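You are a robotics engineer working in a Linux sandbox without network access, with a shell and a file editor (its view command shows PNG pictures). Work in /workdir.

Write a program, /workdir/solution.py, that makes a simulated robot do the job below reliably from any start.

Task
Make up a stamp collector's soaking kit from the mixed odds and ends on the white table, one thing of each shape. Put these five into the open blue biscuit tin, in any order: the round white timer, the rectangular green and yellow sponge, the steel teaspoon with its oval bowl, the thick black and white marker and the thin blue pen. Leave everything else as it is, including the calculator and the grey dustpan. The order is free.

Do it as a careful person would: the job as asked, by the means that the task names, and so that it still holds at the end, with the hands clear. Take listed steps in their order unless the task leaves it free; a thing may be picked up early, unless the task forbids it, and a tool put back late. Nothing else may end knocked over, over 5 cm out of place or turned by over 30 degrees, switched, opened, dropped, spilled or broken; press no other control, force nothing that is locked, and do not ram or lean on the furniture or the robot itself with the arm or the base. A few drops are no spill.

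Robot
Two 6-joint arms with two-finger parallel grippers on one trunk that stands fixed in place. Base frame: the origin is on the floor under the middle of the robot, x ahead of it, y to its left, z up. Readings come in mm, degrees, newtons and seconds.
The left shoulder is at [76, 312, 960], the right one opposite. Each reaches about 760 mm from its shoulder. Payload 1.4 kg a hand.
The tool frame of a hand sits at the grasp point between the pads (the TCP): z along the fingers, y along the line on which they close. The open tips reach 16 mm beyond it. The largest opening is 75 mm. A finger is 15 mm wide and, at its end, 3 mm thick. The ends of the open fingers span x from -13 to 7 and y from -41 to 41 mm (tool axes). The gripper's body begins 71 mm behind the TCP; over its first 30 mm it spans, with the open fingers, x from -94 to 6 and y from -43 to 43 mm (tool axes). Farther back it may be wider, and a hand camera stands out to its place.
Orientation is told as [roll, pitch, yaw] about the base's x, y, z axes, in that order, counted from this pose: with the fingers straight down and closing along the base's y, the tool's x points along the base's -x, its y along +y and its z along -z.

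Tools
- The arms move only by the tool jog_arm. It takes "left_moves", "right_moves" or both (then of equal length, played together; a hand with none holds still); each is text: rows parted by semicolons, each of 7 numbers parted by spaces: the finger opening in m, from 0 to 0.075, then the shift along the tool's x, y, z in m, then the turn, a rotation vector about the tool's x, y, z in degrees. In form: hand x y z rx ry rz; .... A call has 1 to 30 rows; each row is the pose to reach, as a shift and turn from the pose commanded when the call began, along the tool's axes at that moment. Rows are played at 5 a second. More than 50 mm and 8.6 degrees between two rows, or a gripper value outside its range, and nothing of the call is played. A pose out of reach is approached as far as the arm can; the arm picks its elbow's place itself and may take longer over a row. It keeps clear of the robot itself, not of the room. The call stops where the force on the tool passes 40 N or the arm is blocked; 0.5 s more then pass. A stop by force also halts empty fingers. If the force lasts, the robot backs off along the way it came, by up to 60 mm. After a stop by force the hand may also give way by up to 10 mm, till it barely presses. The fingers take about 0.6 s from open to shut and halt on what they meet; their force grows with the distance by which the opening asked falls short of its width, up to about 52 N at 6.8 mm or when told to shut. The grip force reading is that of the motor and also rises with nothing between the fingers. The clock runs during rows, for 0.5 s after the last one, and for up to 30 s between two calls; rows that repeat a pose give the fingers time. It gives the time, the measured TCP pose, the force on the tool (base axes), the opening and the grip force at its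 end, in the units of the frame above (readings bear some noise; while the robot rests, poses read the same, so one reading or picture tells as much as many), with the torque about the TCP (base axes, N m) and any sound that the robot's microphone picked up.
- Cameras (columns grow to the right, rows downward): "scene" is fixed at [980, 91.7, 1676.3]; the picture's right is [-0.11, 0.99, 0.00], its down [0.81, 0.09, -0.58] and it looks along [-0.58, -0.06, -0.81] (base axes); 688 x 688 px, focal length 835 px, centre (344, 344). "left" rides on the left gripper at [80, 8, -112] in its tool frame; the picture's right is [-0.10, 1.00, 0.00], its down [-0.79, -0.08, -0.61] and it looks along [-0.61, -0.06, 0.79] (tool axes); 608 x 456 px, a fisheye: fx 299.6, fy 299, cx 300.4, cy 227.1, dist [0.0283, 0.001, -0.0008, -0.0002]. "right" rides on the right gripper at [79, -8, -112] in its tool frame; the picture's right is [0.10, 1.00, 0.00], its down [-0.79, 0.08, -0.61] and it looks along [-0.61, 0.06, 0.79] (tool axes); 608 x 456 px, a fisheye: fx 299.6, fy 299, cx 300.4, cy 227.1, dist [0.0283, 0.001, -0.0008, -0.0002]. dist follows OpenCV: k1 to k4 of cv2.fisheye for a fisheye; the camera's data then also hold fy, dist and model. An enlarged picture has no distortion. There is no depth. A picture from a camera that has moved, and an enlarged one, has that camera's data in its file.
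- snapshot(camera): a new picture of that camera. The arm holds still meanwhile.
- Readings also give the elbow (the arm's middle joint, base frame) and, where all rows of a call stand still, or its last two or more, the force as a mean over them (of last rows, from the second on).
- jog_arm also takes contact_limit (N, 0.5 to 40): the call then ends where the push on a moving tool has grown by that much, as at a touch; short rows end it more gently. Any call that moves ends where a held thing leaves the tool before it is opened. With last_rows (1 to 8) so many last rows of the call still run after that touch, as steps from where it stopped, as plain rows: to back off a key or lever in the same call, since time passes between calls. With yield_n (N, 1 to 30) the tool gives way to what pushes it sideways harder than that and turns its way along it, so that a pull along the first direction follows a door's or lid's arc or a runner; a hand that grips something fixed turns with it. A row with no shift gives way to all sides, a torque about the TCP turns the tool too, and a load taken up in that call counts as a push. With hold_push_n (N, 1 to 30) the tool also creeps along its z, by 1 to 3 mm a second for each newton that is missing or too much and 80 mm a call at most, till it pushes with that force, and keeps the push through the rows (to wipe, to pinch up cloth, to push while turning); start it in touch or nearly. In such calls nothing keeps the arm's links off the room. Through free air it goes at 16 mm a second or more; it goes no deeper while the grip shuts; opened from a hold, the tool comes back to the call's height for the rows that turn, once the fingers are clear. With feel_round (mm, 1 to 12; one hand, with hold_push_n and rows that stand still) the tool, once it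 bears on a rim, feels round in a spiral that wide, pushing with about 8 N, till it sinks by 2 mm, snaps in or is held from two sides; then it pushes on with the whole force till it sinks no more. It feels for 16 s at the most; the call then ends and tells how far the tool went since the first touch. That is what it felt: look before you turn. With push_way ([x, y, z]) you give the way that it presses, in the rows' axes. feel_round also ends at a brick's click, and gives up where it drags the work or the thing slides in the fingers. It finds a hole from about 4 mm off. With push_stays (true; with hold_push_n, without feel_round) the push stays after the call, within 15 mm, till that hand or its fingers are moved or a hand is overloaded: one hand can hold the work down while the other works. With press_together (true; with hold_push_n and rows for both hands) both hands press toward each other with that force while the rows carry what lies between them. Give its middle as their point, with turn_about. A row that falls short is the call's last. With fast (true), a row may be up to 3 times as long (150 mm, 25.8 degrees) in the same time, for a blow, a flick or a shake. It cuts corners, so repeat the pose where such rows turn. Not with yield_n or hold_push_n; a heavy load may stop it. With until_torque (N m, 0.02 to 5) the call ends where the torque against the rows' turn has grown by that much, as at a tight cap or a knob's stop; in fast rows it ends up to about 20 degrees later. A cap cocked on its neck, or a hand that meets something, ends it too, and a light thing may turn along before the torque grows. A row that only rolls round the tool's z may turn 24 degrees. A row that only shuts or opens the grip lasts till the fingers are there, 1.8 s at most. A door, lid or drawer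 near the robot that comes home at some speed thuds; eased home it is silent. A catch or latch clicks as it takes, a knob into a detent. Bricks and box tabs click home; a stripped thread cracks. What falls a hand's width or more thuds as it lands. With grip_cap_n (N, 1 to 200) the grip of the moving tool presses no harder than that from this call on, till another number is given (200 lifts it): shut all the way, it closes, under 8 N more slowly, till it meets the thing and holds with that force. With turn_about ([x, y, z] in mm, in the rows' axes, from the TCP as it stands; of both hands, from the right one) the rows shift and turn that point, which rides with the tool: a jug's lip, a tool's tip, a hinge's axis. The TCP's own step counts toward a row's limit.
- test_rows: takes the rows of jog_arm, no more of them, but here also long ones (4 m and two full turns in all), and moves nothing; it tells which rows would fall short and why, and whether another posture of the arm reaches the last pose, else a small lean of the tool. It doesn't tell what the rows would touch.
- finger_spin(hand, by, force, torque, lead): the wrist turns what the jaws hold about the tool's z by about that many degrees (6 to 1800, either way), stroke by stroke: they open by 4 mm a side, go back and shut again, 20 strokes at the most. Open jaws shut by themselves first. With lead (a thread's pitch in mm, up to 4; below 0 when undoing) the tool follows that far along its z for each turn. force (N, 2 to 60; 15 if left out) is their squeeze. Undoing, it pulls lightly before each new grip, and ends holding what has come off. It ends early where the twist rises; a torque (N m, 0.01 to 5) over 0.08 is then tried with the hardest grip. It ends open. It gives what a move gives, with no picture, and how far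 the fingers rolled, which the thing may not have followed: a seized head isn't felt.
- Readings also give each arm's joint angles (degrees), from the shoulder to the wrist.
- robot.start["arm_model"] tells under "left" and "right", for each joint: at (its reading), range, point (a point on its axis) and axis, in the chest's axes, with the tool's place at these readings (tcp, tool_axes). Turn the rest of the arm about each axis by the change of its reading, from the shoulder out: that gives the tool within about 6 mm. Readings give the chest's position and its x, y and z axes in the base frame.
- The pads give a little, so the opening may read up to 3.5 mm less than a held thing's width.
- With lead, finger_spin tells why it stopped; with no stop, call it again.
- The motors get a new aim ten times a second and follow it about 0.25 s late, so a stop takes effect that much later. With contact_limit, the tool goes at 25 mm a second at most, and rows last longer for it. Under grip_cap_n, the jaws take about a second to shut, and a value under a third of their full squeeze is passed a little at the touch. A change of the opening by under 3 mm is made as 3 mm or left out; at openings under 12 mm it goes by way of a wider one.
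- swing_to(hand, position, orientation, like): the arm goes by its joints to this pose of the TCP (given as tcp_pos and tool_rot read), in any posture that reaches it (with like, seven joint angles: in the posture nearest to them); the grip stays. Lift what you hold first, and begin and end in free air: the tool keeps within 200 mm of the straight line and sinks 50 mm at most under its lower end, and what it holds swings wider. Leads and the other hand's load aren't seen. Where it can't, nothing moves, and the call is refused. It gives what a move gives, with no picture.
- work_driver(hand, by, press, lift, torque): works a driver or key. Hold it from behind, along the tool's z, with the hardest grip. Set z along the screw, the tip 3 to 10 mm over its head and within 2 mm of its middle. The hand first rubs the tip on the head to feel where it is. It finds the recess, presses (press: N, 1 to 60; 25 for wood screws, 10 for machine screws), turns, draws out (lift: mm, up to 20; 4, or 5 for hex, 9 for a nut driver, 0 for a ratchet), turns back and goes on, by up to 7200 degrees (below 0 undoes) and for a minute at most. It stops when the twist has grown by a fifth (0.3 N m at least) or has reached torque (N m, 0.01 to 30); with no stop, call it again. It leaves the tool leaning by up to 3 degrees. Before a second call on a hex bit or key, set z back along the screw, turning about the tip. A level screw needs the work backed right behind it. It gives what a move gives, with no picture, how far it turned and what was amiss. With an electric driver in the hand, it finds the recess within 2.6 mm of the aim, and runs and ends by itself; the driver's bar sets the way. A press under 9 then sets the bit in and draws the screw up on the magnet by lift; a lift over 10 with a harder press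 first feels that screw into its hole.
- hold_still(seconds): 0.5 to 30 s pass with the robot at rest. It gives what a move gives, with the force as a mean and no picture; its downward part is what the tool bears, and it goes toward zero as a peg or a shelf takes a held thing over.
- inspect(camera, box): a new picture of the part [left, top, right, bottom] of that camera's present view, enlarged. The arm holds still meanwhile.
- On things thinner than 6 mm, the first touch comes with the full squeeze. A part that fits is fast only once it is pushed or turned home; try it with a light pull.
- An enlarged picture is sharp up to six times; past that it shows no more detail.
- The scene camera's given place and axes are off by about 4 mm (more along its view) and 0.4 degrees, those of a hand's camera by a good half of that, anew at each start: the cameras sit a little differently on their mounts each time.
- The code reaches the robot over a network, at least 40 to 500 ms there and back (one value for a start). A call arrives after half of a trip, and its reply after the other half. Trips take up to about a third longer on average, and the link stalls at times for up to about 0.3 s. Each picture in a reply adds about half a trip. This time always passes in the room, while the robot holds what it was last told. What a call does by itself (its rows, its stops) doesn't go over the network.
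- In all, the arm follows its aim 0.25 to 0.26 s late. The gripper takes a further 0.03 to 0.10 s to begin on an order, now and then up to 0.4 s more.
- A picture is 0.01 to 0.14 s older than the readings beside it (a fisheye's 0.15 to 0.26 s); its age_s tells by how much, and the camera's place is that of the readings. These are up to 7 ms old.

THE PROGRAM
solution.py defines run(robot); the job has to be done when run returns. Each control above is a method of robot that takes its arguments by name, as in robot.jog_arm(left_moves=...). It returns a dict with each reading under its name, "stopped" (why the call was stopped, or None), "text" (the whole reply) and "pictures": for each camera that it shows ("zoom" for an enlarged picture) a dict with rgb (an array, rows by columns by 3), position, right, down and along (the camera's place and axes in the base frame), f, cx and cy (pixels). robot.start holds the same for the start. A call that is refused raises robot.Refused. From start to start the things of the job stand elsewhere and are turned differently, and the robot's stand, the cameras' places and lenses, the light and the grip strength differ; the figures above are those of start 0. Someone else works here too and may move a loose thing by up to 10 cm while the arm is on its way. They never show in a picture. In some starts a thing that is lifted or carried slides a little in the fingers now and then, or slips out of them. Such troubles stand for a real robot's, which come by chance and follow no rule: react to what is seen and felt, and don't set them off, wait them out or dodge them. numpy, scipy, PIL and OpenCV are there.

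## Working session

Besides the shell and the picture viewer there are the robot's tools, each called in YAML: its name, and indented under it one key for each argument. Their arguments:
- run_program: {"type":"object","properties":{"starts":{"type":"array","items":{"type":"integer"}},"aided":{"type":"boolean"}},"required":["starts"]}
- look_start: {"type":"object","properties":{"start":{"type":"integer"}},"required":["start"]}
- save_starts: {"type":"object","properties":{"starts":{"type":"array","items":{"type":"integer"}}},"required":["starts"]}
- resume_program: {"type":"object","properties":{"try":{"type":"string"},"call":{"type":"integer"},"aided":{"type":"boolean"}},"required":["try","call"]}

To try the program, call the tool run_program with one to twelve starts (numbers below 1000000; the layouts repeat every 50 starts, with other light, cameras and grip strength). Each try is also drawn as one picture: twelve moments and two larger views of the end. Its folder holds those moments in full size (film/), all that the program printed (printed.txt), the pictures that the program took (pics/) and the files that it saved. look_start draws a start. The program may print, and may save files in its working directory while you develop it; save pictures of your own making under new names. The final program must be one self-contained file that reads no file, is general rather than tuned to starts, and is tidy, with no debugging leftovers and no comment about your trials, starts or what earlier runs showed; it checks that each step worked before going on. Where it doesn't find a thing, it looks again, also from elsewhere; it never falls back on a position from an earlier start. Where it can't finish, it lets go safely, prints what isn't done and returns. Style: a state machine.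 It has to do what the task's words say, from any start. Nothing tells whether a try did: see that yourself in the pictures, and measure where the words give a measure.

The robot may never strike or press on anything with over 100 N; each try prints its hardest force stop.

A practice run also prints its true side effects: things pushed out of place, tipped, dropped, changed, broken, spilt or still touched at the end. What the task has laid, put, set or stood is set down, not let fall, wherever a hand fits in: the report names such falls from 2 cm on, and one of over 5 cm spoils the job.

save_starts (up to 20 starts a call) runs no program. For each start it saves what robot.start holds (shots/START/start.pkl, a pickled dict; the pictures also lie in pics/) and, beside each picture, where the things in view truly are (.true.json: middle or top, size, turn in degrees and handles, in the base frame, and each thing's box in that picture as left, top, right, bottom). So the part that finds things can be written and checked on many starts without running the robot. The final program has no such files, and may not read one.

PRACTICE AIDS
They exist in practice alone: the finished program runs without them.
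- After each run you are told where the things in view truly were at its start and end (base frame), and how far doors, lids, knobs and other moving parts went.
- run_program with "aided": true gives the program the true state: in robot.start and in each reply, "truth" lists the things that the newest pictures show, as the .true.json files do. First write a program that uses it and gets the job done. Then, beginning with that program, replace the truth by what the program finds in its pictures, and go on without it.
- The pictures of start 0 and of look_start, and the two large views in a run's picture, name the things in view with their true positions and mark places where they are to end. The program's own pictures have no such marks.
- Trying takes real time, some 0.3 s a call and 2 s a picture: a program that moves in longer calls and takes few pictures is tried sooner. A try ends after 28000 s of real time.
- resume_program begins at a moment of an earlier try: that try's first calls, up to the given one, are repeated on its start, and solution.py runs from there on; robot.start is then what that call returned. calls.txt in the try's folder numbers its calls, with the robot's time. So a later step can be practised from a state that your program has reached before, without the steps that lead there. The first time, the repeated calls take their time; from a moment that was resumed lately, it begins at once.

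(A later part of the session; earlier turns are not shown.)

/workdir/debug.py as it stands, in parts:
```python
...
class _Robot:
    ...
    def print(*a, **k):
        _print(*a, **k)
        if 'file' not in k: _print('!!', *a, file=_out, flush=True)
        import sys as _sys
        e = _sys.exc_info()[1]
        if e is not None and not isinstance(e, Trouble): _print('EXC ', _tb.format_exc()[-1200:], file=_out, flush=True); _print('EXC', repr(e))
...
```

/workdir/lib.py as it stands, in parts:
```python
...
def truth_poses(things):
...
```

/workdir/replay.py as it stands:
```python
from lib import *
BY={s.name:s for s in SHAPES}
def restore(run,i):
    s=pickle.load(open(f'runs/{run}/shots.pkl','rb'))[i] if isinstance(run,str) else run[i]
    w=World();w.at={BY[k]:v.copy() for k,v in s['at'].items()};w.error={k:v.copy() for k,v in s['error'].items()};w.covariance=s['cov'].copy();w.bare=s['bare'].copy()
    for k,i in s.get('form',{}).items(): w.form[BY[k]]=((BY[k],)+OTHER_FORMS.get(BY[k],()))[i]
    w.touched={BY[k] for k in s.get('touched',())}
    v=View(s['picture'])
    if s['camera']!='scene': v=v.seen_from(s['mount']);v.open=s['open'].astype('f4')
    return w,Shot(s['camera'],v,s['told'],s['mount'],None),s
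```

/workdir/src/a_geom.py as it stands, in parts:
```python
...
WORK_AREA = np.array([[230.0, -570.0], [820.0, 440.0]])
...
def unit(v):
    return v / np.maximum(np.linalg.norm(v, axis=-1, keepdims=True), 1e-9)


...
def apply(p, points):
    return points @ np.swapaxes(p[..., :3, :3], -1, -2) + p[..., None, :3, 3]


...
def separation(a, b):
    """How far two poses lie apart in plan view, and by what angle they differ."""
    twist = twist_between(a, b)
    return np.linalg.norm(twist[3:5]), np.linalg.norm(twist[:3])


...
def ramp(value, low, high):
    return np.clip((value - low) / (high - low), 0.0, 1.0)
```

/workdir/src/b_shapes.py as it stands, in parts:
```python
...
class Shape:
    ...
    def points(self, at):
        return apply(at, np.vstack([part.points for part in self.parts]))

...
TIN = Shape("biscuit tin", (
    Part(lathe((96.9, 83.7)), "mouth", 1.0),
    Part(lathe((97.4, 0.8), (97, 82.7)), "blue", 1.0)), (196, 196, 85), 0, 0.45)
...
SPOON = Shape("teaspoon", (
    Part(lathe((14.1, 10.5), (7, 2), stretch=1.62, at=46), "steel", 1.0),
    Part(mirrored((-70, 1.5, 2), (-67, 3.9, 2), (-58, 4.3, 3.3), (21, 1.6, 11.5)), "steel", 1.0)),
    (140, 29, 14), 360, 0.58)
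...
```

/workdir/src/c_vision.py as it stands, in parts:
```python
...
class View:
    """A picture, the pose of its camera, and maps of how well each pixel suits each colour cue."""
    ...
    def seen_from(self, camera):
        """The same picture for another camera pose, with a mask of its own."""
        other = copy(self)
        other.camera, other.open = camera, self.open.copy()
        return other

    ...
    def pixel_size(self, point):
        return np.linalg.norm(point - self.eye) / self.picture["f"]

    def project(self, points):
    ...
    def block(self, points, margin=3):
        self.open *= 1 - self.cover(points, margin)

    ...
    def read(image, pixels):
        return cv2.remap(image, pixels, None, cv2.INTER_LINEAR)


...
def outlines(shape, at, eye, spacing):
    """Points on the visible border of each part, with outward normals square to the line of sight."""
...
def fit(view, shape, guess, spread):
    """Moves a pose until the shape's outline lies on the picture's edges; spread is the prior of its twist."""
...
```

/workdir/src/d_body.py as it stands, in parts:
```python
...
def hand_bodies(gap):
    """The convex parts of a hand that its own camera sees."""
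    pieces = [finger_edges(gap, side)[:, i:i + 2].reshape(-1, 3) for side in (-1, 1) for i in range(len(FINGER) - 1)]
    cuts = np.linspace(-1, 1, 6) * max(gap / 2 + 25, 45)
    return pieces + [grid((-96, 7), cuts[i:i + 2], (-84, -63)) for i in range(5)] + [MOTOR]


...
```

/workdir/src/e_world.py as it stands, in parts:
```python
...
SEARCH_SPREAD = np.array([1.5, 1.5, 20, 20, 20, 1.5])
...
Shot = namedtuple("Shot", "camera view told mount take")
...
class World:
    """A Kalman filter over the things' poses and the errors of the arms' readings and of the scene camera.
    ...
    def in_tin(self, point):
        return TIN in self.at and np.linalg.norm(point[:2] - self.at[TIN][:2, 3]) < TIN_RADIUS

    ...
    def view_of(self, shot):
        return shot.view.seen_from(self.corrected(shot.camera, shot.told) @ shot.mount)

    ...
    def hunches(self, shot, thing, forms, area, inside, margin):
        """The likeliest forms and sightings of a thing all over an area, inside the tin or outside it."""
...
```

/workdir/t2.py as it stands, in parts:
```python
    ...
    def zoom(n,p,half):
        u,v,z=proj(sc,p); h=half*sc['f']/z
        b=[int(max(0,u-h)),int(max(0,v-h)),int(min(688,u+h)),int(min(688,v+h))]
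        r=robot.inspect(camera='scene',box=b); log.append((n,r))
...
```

View /workdir/pics/m.png

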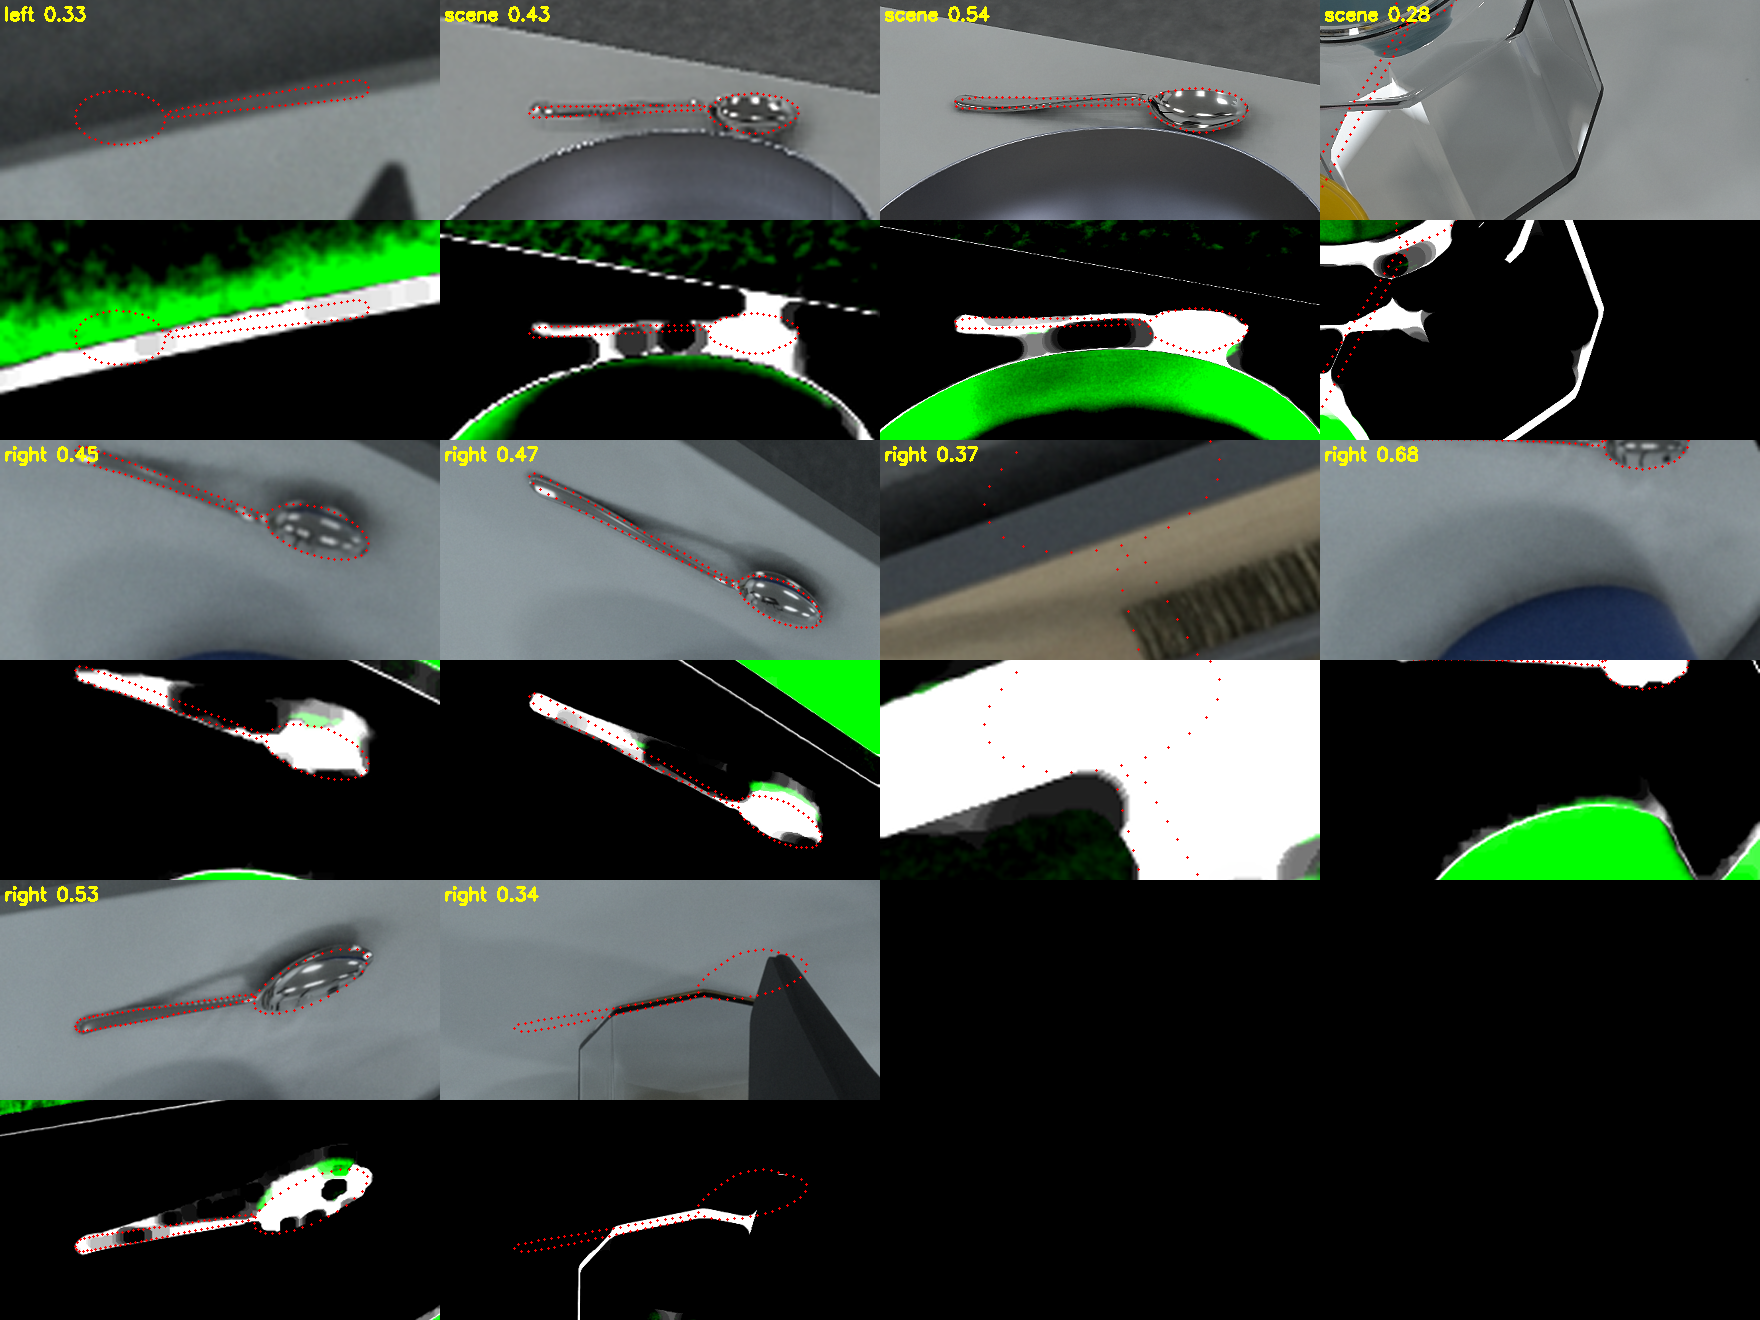

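```bash
cd /workdir && ls runs | wc -l; ls runs/*/pics/*zoom.png | wc -l; ls runs/*/shots.pkl | wc -l; for r in runs/*; do n=$(ls $r/pics 2>/dev/null | grep -c zoom.png); echo -n "$(basename $r):$n "; done; df -h . | tail -1; grep -l "teaspoon: not found" runs/*/printed.txt; echo; grep -c "teaspoon" runs/*/printed.txt | grep -v ":0"
```

```text
255
984
197
003_start4:8 004_start0:0 004_start10:0 004_start4:3 005_start20:7 005_start29:7 006_start4:0 007_start0:0 008_start51:8 008_start52:8 008_start53:8 008_start55:8 008_start56:8 008_start57:8 008_start58:8 008_start59:8 008_start61:8 008_start62:8 008_start63:8 008_start64:8 009_start1:4 009_start2:2 009_start3:7 009_start6:39 010_start11:8 010_start18:2 010_start20:7 010_start5:16 010_start7:3 010_start9:9 011_start11:4 012_start11:4 013_start11:7 013_start20:6 013_start5:2 013_start64:3 013_start69:1 013_start9:3 014_start50:1 014_start51:5 014_start52:1 014_start53:3 014_start54:3 014_start56:4 014_start58:4 014_start60:2 014_start62:0 014_start63:1 015_start50:2 015_start51:5 015_start55:2 015_start57:0 015_start58:2 015_start59:10 015_start65:1 015_start66:1 015_start67:3 015_start68:1 016_start59:2 016_start61:5 016_start70:9 016_start71:5 016_start72:1 016_start73:2 016_start74:0 016_start75:1 016_start76:5 016_start77:8 016_start78:1 016_start79:3 017_start59:0 018_start59:3 018_start70:4 018_start71:3 018_start72:1 018_start73:2 018_start74:1 018_start75:2 018_start77:10 018_start78:2 018_start79:2 019_start79:0 020_start101:3 020_start105:21 020_start107:1 020_start108:6 020_start109:3 020_start110:2 020_start120:8 020_start123:3 020_start129:2 020_start79:4 021_start101:4 022_start109:0 023_start109:0 024_start105:0 025_start109:0 026_start105:0 027_start105:0 028_start101:3 028_start102:2 028_start103:2 028_start104:1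 028_start105:6 028_start106:2 028_start109:1 028_start111:1 028_start112:1 028_start120:4 029_start113:2 029_start114:5 029_start115:1 029_start116:1 029_start117:13 029_start118:4 029_start119:1 029_start121:3 029_start122:2 029_start124:1 029_start155:0 029_start170:1 030_start117:0 031_start117:0 032_start117:0 033_start125:1 033_start126:4 033_start127:1 033_start128:2 033_start150:1 033_start151:2 033_start152:3 033_start153:2 033_start154:4 033_start156:3 033_start157:1 033_start167:4 034_start159:9 034_start161:1 034_start163:1 034_start164:11 034_start169:3 034_start205:9 034_start209:2 034_start213:6 034_start220:1 034_start255:3 034_start270:4 034_start320:5 035_start205:0 036_start205:0 037_start117:0 038_start205:0 039_start205:0 040_start117:0 041_start320:0 042_start173:6 042_start205:10 042_start207:8 042_start214:3 042_start219:1 042_start259:3 042_start263:1 042_start305:9 042_start320:4 042_start355:5 042_start370:2 042_start420:7 043_start30:2 043_start31:2 043_start32:2 043_start33:7 043_start34:2 043_start35:4 043_start36:2 043_start37:7 043_start38:2 043_start39:2 044_start33:6 045_start0:3 045_start11:2 045_start127:1 045_start156:1 045_start2:1 045_start20:1 045_start23:1 045_start26:1 045_start27:7 045_start33:4 045_start370:1 045_start4:0 046_start133:2 046_start166:2 046_start201:1 046_start257:0 046_start264:1 046_start33:5 046_start470:2 046_start83:4 046_start85:2 046_start87:5 046_start88:1 046_start89:2 047_start137:18 047_start179:1 047_start187:10 047_start217:4 047_start405:12 047_start520:4 047_start80:3 047_start81:9 047_start82:4 047_start84:2 047_start86:2 047_start87:2 048_start40:2 048_start41:2 048_start42:2 048_start43:4 048_start44:2 048_start45:11 048_start46:16 048_start47:1 048_start48:7 048_start49:3 050_start87:0 051_start87:0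 052_start87:0 053_start142:10 053_start145:1 053_start195:3 053_start237:7 053_start245:9 053_start287:22 053_start92:7 053_start95:1 054_start192:2 054_start242:3 054_start295:2 054_start337:2 054_start345:1 054_start387:5 054_start392:1 054_start395:5 054_start445:2 054_start495:3 055_start601:16 055_start612:2 055_start623:22 055_start634:8 055_start645:3 055_start656:3 055_start667:2 055_start678:0 055_start689:3 055_start690:3 /dev/vda        252G   19G   63G  23% /
runs/009_start6/printed.txt
runs/048_start46/printed.txt
runs/055_start623/printed.txt

runs/009_start6/printed.txt:5
runs/013_start11/printed.txt:1
runs/013_start20/printed.txt:1
runs/013_start64/printed.txt:1
runs/014_start56/printed.txt:1
runs/014_start58/printed.txt:2
runs/015_start58/printed.txt:1
runs/015_start59/printed.txt:1
runs/016_start70/printed.txt:1
runs/016_start76/printed.txt:1
runs/020_start105/printed.txt:4
runs/020_start120/printed.txt:1
runs/028_start105/printed.txt:1
runs/029_start114/printed.txt:1
runs/029_start115/printed.txt:1
runs/029_start118/printed.txt:1
runs/033_start153/printed.txt:1
runs/034_start164/printed.txt:1
runs/034_start205/printed.txt:1
runs/034_start213/printed.txt:1
runs/034_start270/printed.txt:1
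runs/042_start205/printed.txt:2
runs/043_start30/printed.txt:1
runs/043_start37/printed.txt:1
runs/047_start137/printed.txt:3
runs/047_start217/printed.txt:1
runs/047_start405/printed.txt:1
runs/047_start81/printed.txt:1
runs/047_start82/printed.txt:1
runs/048_start41/printed.txt:1
runs/048_start44/printed.txt:1
runs/048_start46/printed.txt:1
runs/048_start48/printed.txt:1
runs/053_start287/printed.txt:6
runs/053_start92/printed.txt:1
runs/054_start295/printed.txt:1
runs/054_start387/printed.txt:1
runs/055_start601/printed.txt:1
runs/055_start623/printed.txt:2
```

```bash
cd /workdir && cat > mk_spoon_set.py <<'E'
# collects teaspoon hunches (true and false) from earlier runs
from replay import *
from PIL import Image
import os
part=int(sys.argv[1])
def load(f):
    p=json.load(open(f[:-4]+'.json')); p['rgb']=np.array(Image.open(f).convert('RGB')); return p
out=[]
runs=[r.split('/')[1] for r in sorted(glob.glob('runs/*/shots.pkl')) if int(r.split('/')[1][:3])>=28]
for run in runs[part::2]:
    try: shots=pickle.load(open(f'runs/{run}/shots.pkl','rb'))
    except Exception as e: continue
    if not shots or 'form' not in shots[0]: continue
    zooms=[(f,json.load(open(f[:-4]+'.json'))) for f in sorted(glob.glob(f'runs/{run}/pics/*zoom.png'))]
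    used=set()
    for i,s in enumerate(shots):
        if 'teaspoon' not in s['wanted'] or i+1>=len(shots): continue
        w,shot,_=restore(shots,i)
        nxt=shots[i+1]
        # use the camera error and the places after the look
        if nxt['camera']!=s['camera'] or True:
            w.error={k:v.copy() for k,v in nxt['error'].items()}
            w.at={BY[k]:v.copy() for k,v in nxt['at'].items()}
        tr=s['truth'].get('teaspoon') or nxt['truth'].get('teaspoon')
        true=truth_poses([tr])[SPOON] if tr else None
        est=w.at.pop(SPOON,None)
        if TIN not in w.at: continue
        base=dict(run=run,i=i,error=w.error,at={k.name:v for k,v in w.at.items()},true=true,est=est,camera=s['camera'],told=s['told'],mount=s['mount'],white=shot.view.white)
        items=[(None,shot)]
        for f,j in zooms:
            if f not in used and np.linalg.norm(np.array(j['position'])-s['picture']['position'])<1.0 and np.linalg.norm(np.array(j['along'])-s['picture']['along'])<.004 :
                used.add(f)
                v=View(load(f),shot.view.white)
                if s['camera']!='scene':
                    v=v.seen_from(s['mount'])
                    for b in hand_bodies(s['gap']): v.block(b)
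                items.append((f,Shot(s['camera'],v,s['told'],s['mount'],None)))
        for f,sh in items:
            hs=w.hunches(sh,SPOON,(SPOON,),WORK_AREA,False,-.3)
            out.append(dict(base,zoom=f,gap=s['gap'],hunches=[(g.pose,g.match,g.shown) for _,g in hs]))
    print(run,len(out),flush=True)
    pickle.dump(out,open(f'spoonset{part}.pkl','wb'))
E
export OMP_NUM_THREADS=1 OPENBLAS_NUM_THREADS=1; (timeout 3000 python3 mk_spoon_set.py 0 > s0.log 2>&1 &) ; (timeout 3000 python3 mk_spoon_set.py 1 > s1.log 2>&1 &) ; sleep 240; tail -n 3 s0.log s1.log
```

```text
==> s0.log <==
046_start257 243
046_start33 255
046_start83 265

==> s1.log <==
046_start264 250
046_start470 257
046_start85 262
```

```bash
cd /workdir && while pgrep -f mk_spoon_set >/dev/null; do sleep 5; done; tail -n 1 s0.log s1.log; cat > t_sset.py <<'E'
from replay import *
D=pickle.load(open('spoonset0.pkl','rb'))+pickle.load(open('spoonset1.pkl','rb'))
def label(d,p):
    for ref in (d['true'],d['est']):
        if ref is not None:
            a,t=separation(p,ref)
            if a<22 and t<22: return 'T'
            if a<60: return 'near'
    return 'F' if d['true'] is not None or d['est'] is not None else '?'
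if __name__=='__main__':
    from collections import defaultdict
    H=defaultdict(list)
    for d in D:
        gotT=False
        for p,m,sh in d['hunches']:
            l=label(d,p)
            if l=='T':
                if gotT: continue
                gotT=True
            H[(bool(d['zoom']),d['camera']=='scene',l)].append(m-max(.5-sh,0))
    bins=np.arange(.25,1.01,.05)
    print('zoom scene label ',' '.join('%4.2f'%b for b in bins[:-1]))
    for k in sorted(H): print('%-5s %-5s %-5s'%k,' '.join('%4d'%n for n in np.histogram(H[k],bins)[0]))
E
python3 t_sset.py
```

```text
==> s0.log <==
054_start445 383

==> s1.log <==
054_start495 474
zoom scene label  0.25 0.30 0.35 0.40 0.45 0.50 0.55 0.60 0.65 0.70 0.75 0.80 0.85 0.90 0.95
False False ?        0    0    2    0    0    0    0    0    0    0    0    0    0    0    0
False False F      126  355  305  202   77   37   12    9    3    9    1    0    0    0    0
False False T        2    1    8   14   16   23   23   26   63   62   70   30   17   12    1
False False near     5   17    3   10    5    4    1    0    0    0    0    0    1    0    0
False True  F       22   80   49   33   12    5    3    2    0    0    0    0    0    0    0
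False True  T        0    1    0    5    1    2    3    2    1    0    2    2    0    0    0
False True  near     4    5    0    3    0    0    0    0    0    0    0    0    0    0    0
True  False F       54   83   95   53   39   25   14    3    0    1    0    0    0    0    0
True  False T        0    0    4    1    1   22   20   26   26   20   20   10    4    1    0
True  False near    12   13    8    6    7    6    1    2    3    0    0    0    0    0    0
True  True  F       16   29   13    5    3    2    4    3    0    0    0    0    0    0    0
True  True  T        0    0    0    1    0    2    2    2    2    2    0    0    3    0    0
True  True  near     4   10    2    1    0    0    0    0    0    0    0    0    0    0    0
```

```bash
cd /workdir && cat > mk_spoon_crops.py <<'E'
from t_sset import *
from PIL import Image
from collections import defaultdict
def load(f):
    p=json.load(open(f[:-4]+'.json')); p['rgb']=np.array(Image.open(f).convert('RGB')); return p
by=defaultdict(list)
for d in D: by[d['run']].append(d)
C=[]
for run,ds in by.items():
    shots=pickle.load(open(f'runs/{run}/shots.pkl','rb'))
    for d in ds:
        s=shots[d['i']]
        w=World(); w.at={BY[k]:v for k,v in d['at'].items()}; w.error=d['error']
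        pic=load(d['zoom']) if d['zoom'] else s['picture']
        v=None; gotT=False
        for p,m,sh in d['hunches']:
            l=label(d,p)
            if l=='T' and gotT: continue
            if l in('?',) or (l!='T' and m-max(.5-sh,0)<.38): continue
            gotT|=l=='T'
            if v is None:
                v=View(pic,d['white'])
                if d['camera']!='scene':
                    v=v.seen_from(d['mount'])
                    for b in hand_bodies(d['gap']): v.block(b)
                v=w.view_of(Shot(d['camera'],v,d['told'],d['mount'],None))
                for o,at in w.at.items():
                    for part in o.parts: v.block(apply(at,part.points),1)
            px=v.project(SPOON.points(p)); mg=int(25/v.pixel_size(p[:3,3]))+6
            x0,y0=np.maximum(px.min(0).astype(int)-mg,0); x1,y1=px.max(0).astype(int)+mg
            q=dict(pic); q['rgb']=pic['rgb'][y0:y1,x0:x1].copy(); q['cx']-=x0; q['cy']-=y0
            if q['rgb'].size==0: continue
            C.append(dict(run=run,i=d['i'],zoom=bool(d['zoom']),camera=d['camera'],label=l,match=m,shown=sh,pose=p,picture=q,cam=v.camera,white=v.white,open=v.open[y0:y1,x0:x1]>.5,packed=d['est'] is not None and w.in_tin(d['est'][:3,3])))
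pickle.dump(C,open('spooncrops.pkl','wb')); print(len(C))
E
time python3 mk_spoon_crops.py; ls -la spooncrops.pkl
cat > sp.py <<'E'
from replay import *
C=pickle.load(open('spooncrops.pkl','rb'))
def view(c):
    v=View(c['picture'],c['white']).seen_from(c['cam']); v.open=c['open'].astype('f4'); return v
def show(cs,notes=None,poses=None,cols=8):
    T=[]
    for n,c in enumerate(cs):
        v=view(c); im=c['picture']['rgb'].copy(); im[~c['open']]//=2
        k=220/max(im.shape[:2]); im=cv2.resize(im,None,fx=k,fy=k,interpolation=cv2.INTER_CUBIC)
        for o in outlines(SPOON,c['pose'] if poses is None else poses[n],v.eye,7.0):
            for x,y in (v.project(o.points)+.5)*k: cv2.circle(im,(int(x),int(y)),0,(255,0,0),-1)
        t=np.zeros((222,222,3),'u1'); t[:im.shape[0],:im.shape[1]]=im
        cv2.putText(t,'%s #%d %s %.2f %s'%(c['run'].replace('_start',':'),c['i'],'Z'*c['zoom'],c['match'],notes[n] if notes else ''),(2,215),0,.4,(255,255,0),1); T.append(t)
    while len(T)%cols: T.append(0*T[0])
    cv2.imwrite('pics/m.png',np.vstack([np.hstack(T[i:i+cols]) for i in range(0,len(T),cols)])[...,::-1])
if __name__=='__main__':
    F=sorted([c for c in C if c['label']=='F'],key=lambda c:-(c['match']-max(.5-c['shown'],0)))
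    Tr=sorted([c for c in C if c['label']=='T' and c['zoom']],key=lambda c:c['match'])
    show(F[:32]+Tr[:16])
E
python3 sp.py
```

```text
1336
-rw-r--r-- 1 agent agent 238670344 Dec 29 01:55 spooncrops.pkl
real	0m40.826s
user	0m35.415s
sys	0m3.901s
```

View /workdir/pics/m.png

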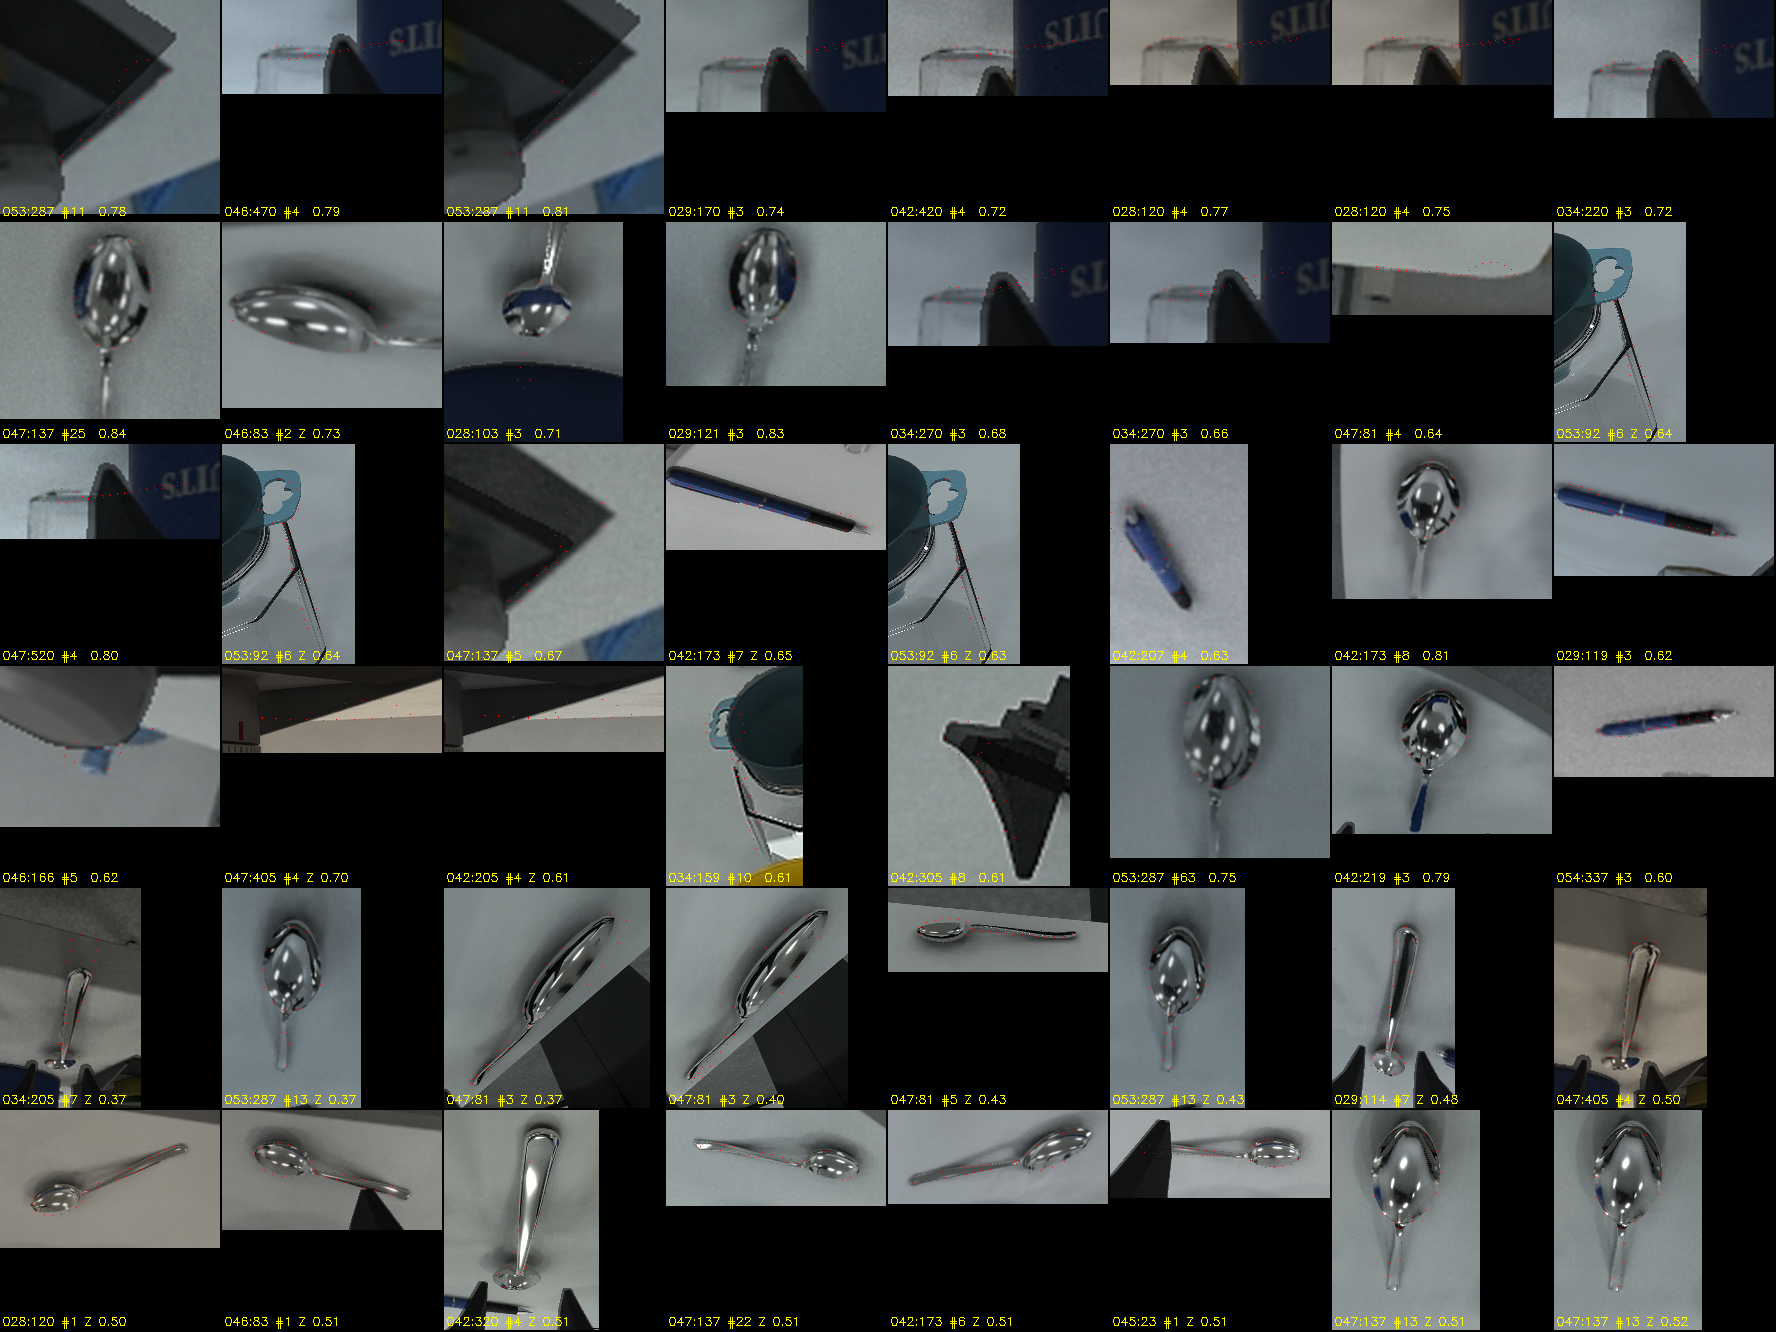

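```bash
cd /workdir && cat > t_sedge.py <<'E'
from sp import *
import lib
P=dict(lo=.02,hi=.10,kt=1.5,ko=.7,out=3.0,d=.6)
edges0=lib.edges
def edges1(view,outline,reach):
    part,points,normals=outline
    px=view.pixel_size(points.mean(0))
    step=max(.5*px,.35); n=max(int(round(P['out']/step)),3); d=2
    half=int(np.ceil(reach/step))+d+n+3
    offsets=step*np.arange(-half,half+1)
    spots=points[:,None]+offsets[:,None]*normals[:,None]
    along=d*step*unit(np.cross(normals,points-view.eye))[:,None]
    if not hasattr(view,'L'): view.L=np.log(view.rgb.mean(2)+.06)
    L,a,b=(view.read(view.L,view.project(spots+s*along)) for s in (0,1,-1))
    seen=view.read(view.open,view.project(spots))
    sn=np.zeros_like(L); sn[:,d:-d]=abs(L[:,2*d:]-L[:,:-2*d]); st=abs(a-b)
    beyond=np.zeros_like(L)
    for k in range(d+2,d+2+n): beyond[:,:-k]=np.maximum(beyond[:,:-k],np.maximum(sn,st)[:,k:])
    s=ramp(sn-np.maximum(P['kt']*st,P['ko']*beyond),P['lo'],P['hi'])
    ok=cv2.erode(seen,np.ones((1,7)))>.99
    s*=ok*(abs(offsets)<=reach+2*step)
    peak=np.argmax((s+.02*np.minimum(sn,1)*(s>0))*np.exp(-.3*(offsets/reach)**2),1)
    slope=sn*(abs(offsets-offsets[peak,None])<2.5*step)
    crest=np.maximum(slope-.7*slope.max(1,keepdims=True),0)+1e-12
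    return crest@offsets/crest.sum(1),s[np.arange(len(points)),peak],seen[:,half-3:half+4].min(1)>.99
def bowl_shown(v,p):
    return [edges0(v,o,2.5)[2].mean() for o in sorted(outlines(SPOON,p,v.eye,3.0),key=lambda o:o.part.points is not SPOON.parts[0].points)]
def run(cs):
    lib.edges=edges1; R=[]
    for c in cs:
        v=view(c); g=fit(v,SPOON,c['pose'],SEARCH_SPREAD); R.append(g)
    lib.edges=edges0
    return R
def hist(cs,sc):
    bins=np.arange(0,1.01,.05); print('            ',' '.join('%4.2f'%b for b in bins[:-1]))
    for z in (False,True):
        for l in ('T','F'): print('zoom %-5s %s'%(z,l),' '.join('%4d'%n for n in np.histogram([s for c,s in zip(cs,sc) if c['zoom']==z and c['label']==l],bins)[0]))
def roc(cs,sc):
    o=''
    for z in (False,True):
        F=np.sort([s for c,s in zip(cs,sc) if c['zoom']==z and c['label']=='F'])[::-1]; T=np.array([s for c,s in zip(cs,sc) if c['zoom']==z and c['label']=='T'])
        o+=' zoom %s: '%z+' '.join('FP%d@%.2f:%.2f'%(k,F[k],(T>F[k]).mean()) for k in (0,2,5,10,20))
    return o
cs=[c for c in C if c['label'] in 'TF' and (c['label']=='T' or c['shown']>.45)]
if __name__=='__main__':
    for a in sys.argv[1:]: k,x=a.split('='); P[k]=float(x)
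    old=[c['match']-max(.5-c['shown'],0) for c in cs]; print(len(cs),'old',roc(cs,old))
    R=run(cs); new=[g.match-max(.5-g.shown,0) for g in R]; print('new',roc(cs,new)); hist(cs,new)
    print('mean',roc(cs,(np.array(old)+new)/2))
    order=np.argsort(new)
    pick=[i for i in order[::-1] if cs[i]['label']=='F'][:24]+[i for i in order if cs[i]['label']=='T'][:24]
    show([cs[i] for i in pick],['-> %.2f'%new[i] for i in pick],[R[i].pose for i in pick])
E
time python3 t_sedge.py
```

```text
1243 old  zoom False: FP0@0.78:0.21 FP2@0.73:0.37 FP5@0.72:0.44 FP10@0.63:0.71 FP20@0.58:0.78 zoom True: FP0@0.71:0.34 FP2@0.64:0.54 FP5@0.61:0.67 FP10@0.57:0.78 FP20@0.55:0.82
new  zoom False: FP0@0.91:0.01 FP2@0.86:0.08 FP5@0.78:0.38 FP10@0.76:0.47 FP20@0.72:0.65 zoom True: FP0@0.84:0.36 FP2@0.77:0.66 FP5@0.76:0.70 FP10@0.72:0.80 FP20@0.68:0.90
             0.00 0.05 0.10 0.15 0.20 0.25 0.30 0.35 0.40 0.45 0.50 0.55 0.60 0.65 0.70 0.75 0.80 0.85 0.90 0.95
zoom False T    0    0    0    0    0    0    0    2    0    7    5   10   33   62   76   85   68   36    2    1
zoom False F    1    3   23   20   17   27   48   61   87   57   35   36   28   26   13    9    1    2    1    0
zoom True  T    0    0    0    0    0    0    0    0    0    0    2    1    4   19   21   27   44   42    9    0
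zoom True  F    0    0    1    0    7    6   11   20   34   27   19   24   15   13    9    4    2    0    0    0
mean  zoom False: FP0@0.82:0.13 FP2@0.74:0.42 FP5@0.72:0.53 FP10@0.66:0.72 FP20@0.63:0.81 zoom True: FP0@0.77:0.35 FP2@0.69:0.69 FP5@0.66:0.78 FP10@0.63:0.85 FP20@0.60:0.92
real	0m30.296s
user	0m29.296s
sys	0m0.744s
```

View /workdir/pics/m.png

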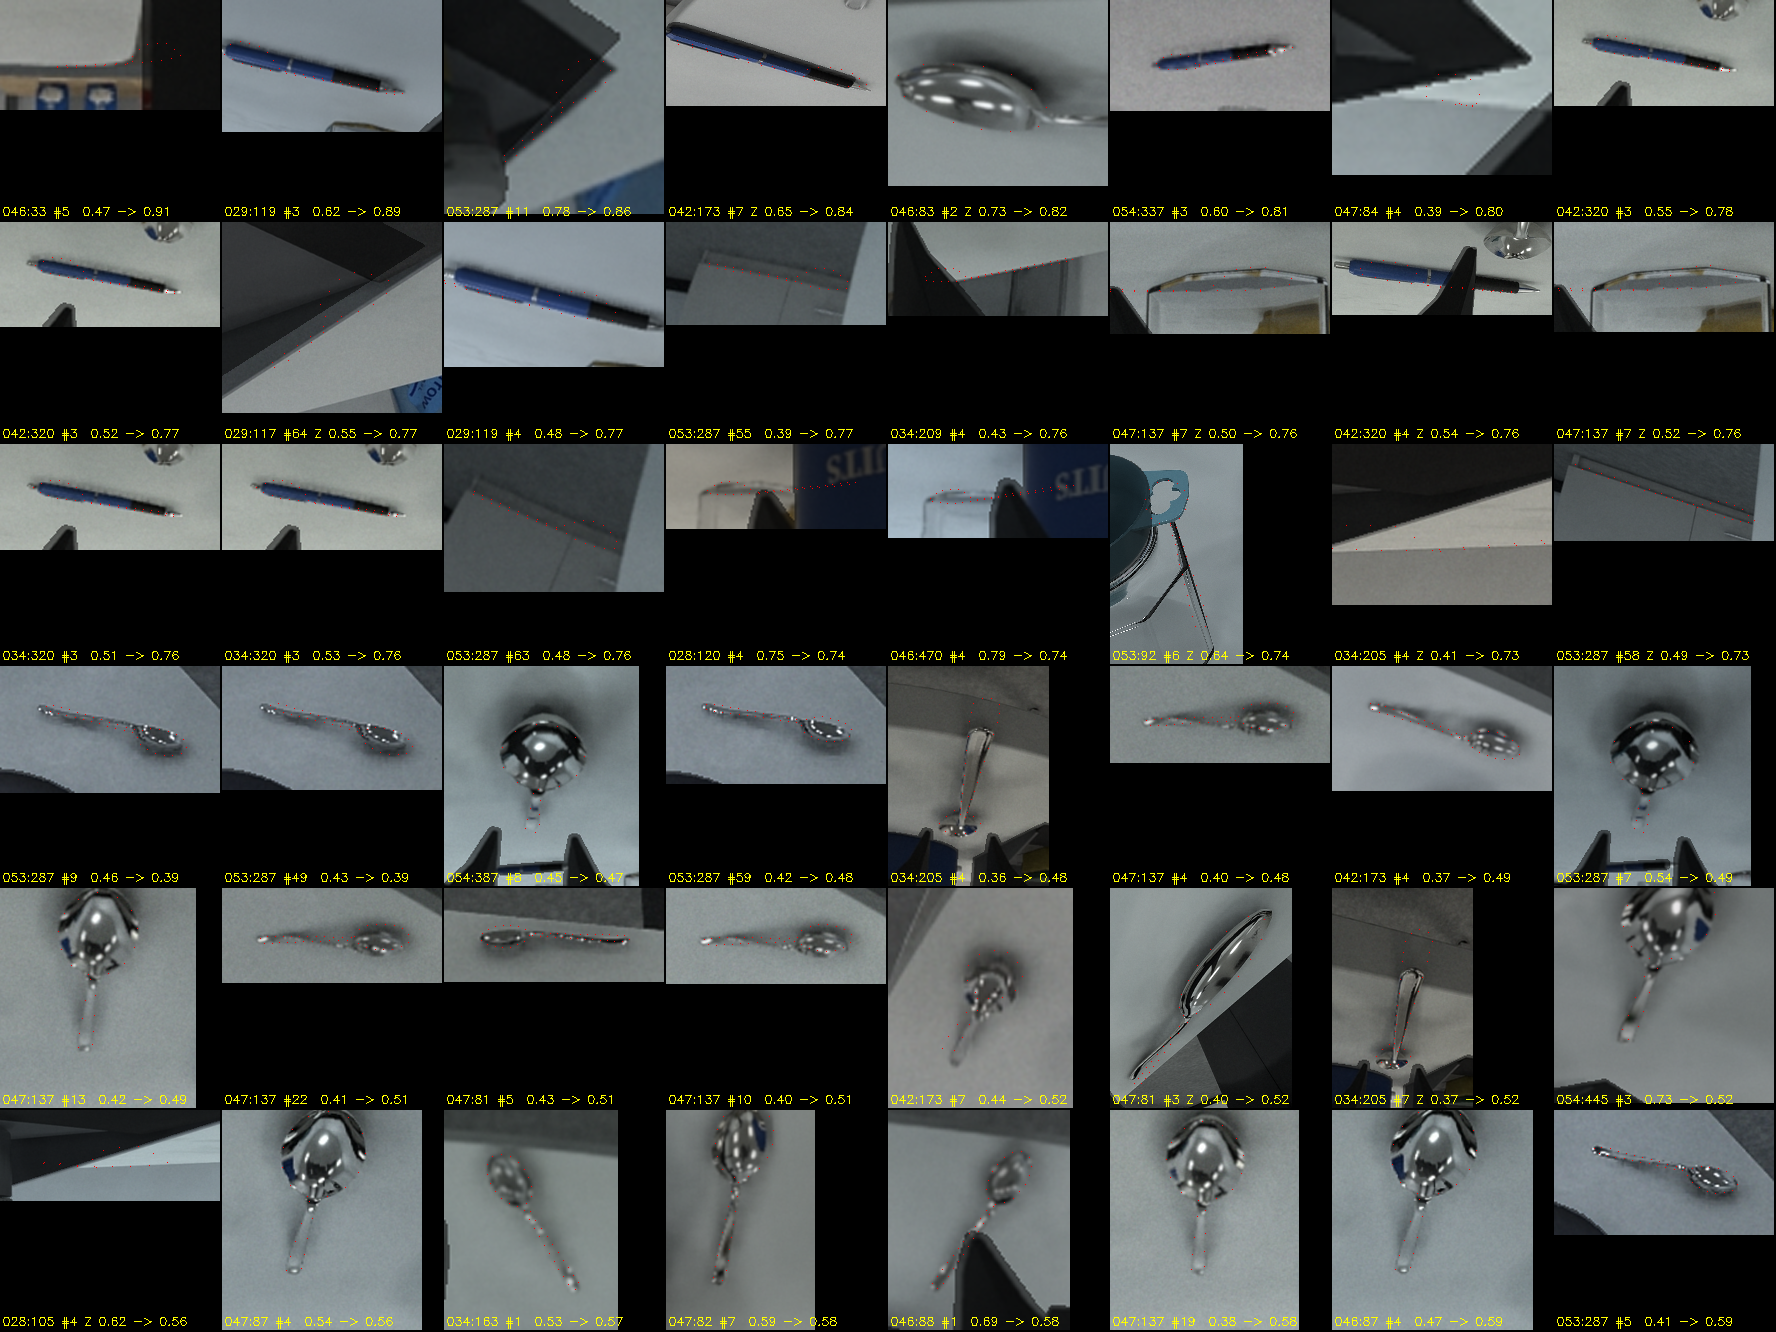

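```bash
cd /workdir && cat > t_sedge2.py <<'E'
from t_sedge import *
for a in sys.argv[1:]: k,x=a.split('='); P[k]=float(x)
def elev(c):
    r=c['cam'][:3,3]-c['pose'][:3,3]; return np.degrees(np.arcsin(r[2]/np.linalg.norm(r)))
bins=np.arange(5,95,5); print('  ',' '.join('%4d'%b for b in bins[:-1]))
for l in 'TF': print(l,' ',' '.join('%4d'%n for n in np.histogram([elev(c) for c in cs if c['label']==l and (l=='T' or c['match']>.5)],bins)[0]))
cs=[c for c in cs if elev(c)>24]
old=[c['match']-max(.5-c['shown'],0) for c in cs]; print(len(cs),'old',roc(cs,old)); hist(cs,old)
R=run(cs); new=[g.match-max(.5-g.shown,0) for g in R]; print('new',roc(cs,new)); hist(cs,new)
print('mean',roc(cs,(np.array(old)+new)/2))
order=np.argsort(new)
pick=[i for i in order[::-1] if cs[i]['label']=='F'][:32]+[i for i in order if cs[i]['label']=='T' and cs[i]['zoom']][:16]
show([cs[i] for i in pick],['-> %.2f'%new[i] for i in pick],[R[i].pose for i in pick])
E
time python3 t_sedge2.py
```

```text
      5   10   15   20   25   30   35   40   45   50   55   60   65   70   75   80   85
T      2    0    0   46   24   35   80   67   56   88   70   54   28    6    0    0    0
F     36   23   15   10    4    2    1    3    7    9    0    0    0    3    1    0    0
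872 old  zoom False: FP0@0.78:0.23 FP2@0.63:0.74 FP5@0.60:0.79 FP10@0.54:0.87 FP20@0.49:0.92 zoom True: FP0@0.71:0.36 FP2@0.64:0.56 FP5@0.57:0.78 FP10@0.53:0.90 FP20@0.48:0.96
             0.00 0.05 0.10 0.15 0.20 0.25 0.30 0.35 0.40 0.45 0.50 0.55 0.60 0.65 0.70 0.75 0.80 0.85 0.90 0.95
zoom False T    0    0    0    0    0    1    1    5   14   10   23   24   26   60   57   72   32   17   12    1
zoom False F    0    0    0    0    0    0    0   81  144   33    9    4    3    0    1    1    0    0    0    0
zoom True  T    0    0    0    0    0    0    0    4    2    1   21   20   22   27   21   20   10    7    1    0
zoom True  F    0    0    0    0    0    0    0   28   27   16    5    5    3    0    1    0    0    0    0    0
new  zoom False: FP0@0.86:0.09 FP2@0.70:0.71 FP5@0.67:0.83 FP10@0.62:0.93 FP20@0.56:0.97 zoom True: FP0@0.82:0.47 FP2@0.72:0.80 FP5@0.63:0.97 FP10@0.59:0.99 FP20@0.55:0.99
             0.00 0.05 0.10 0.15 0.20 0.25 0.30 0.35 0.40 0.45 0.50 0.55 0.60 0.65 0.70 0.75 0.80 0.85 0.90 0.95
zoom False T    0    0    0    0    0    0    0    2    0    4    5   10   25   53   70   81   67   35    2    1
zoom False F    0    0    1    1   10   13   37   52   76   45   19   11    4    4    2    0    0    1    0    0
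zoom True  T    0    0    0    0    0    0    0    0    0    0    2    0    4   19   19   27   42   35    8    0
zoom True  F    0    0    1    0    0    0    6   11   20   21    6   13    2    0    4    0    1    0    0    0
mean  zoom False: FP0@0.82:0.14 FP2@0.66:0.78 FP5@0.63:0.86 FP10@0.56:0.94 FP20@0.52:0.96 zoom True: FP0@0.77:0.36 FP2@0.68:0.71 FP5@0.57:0.96 FP10@0.56:0.97 FP20@0.49:0.99
real	0m22.142s
user	0m21.354s
sys	0m0.857s
```

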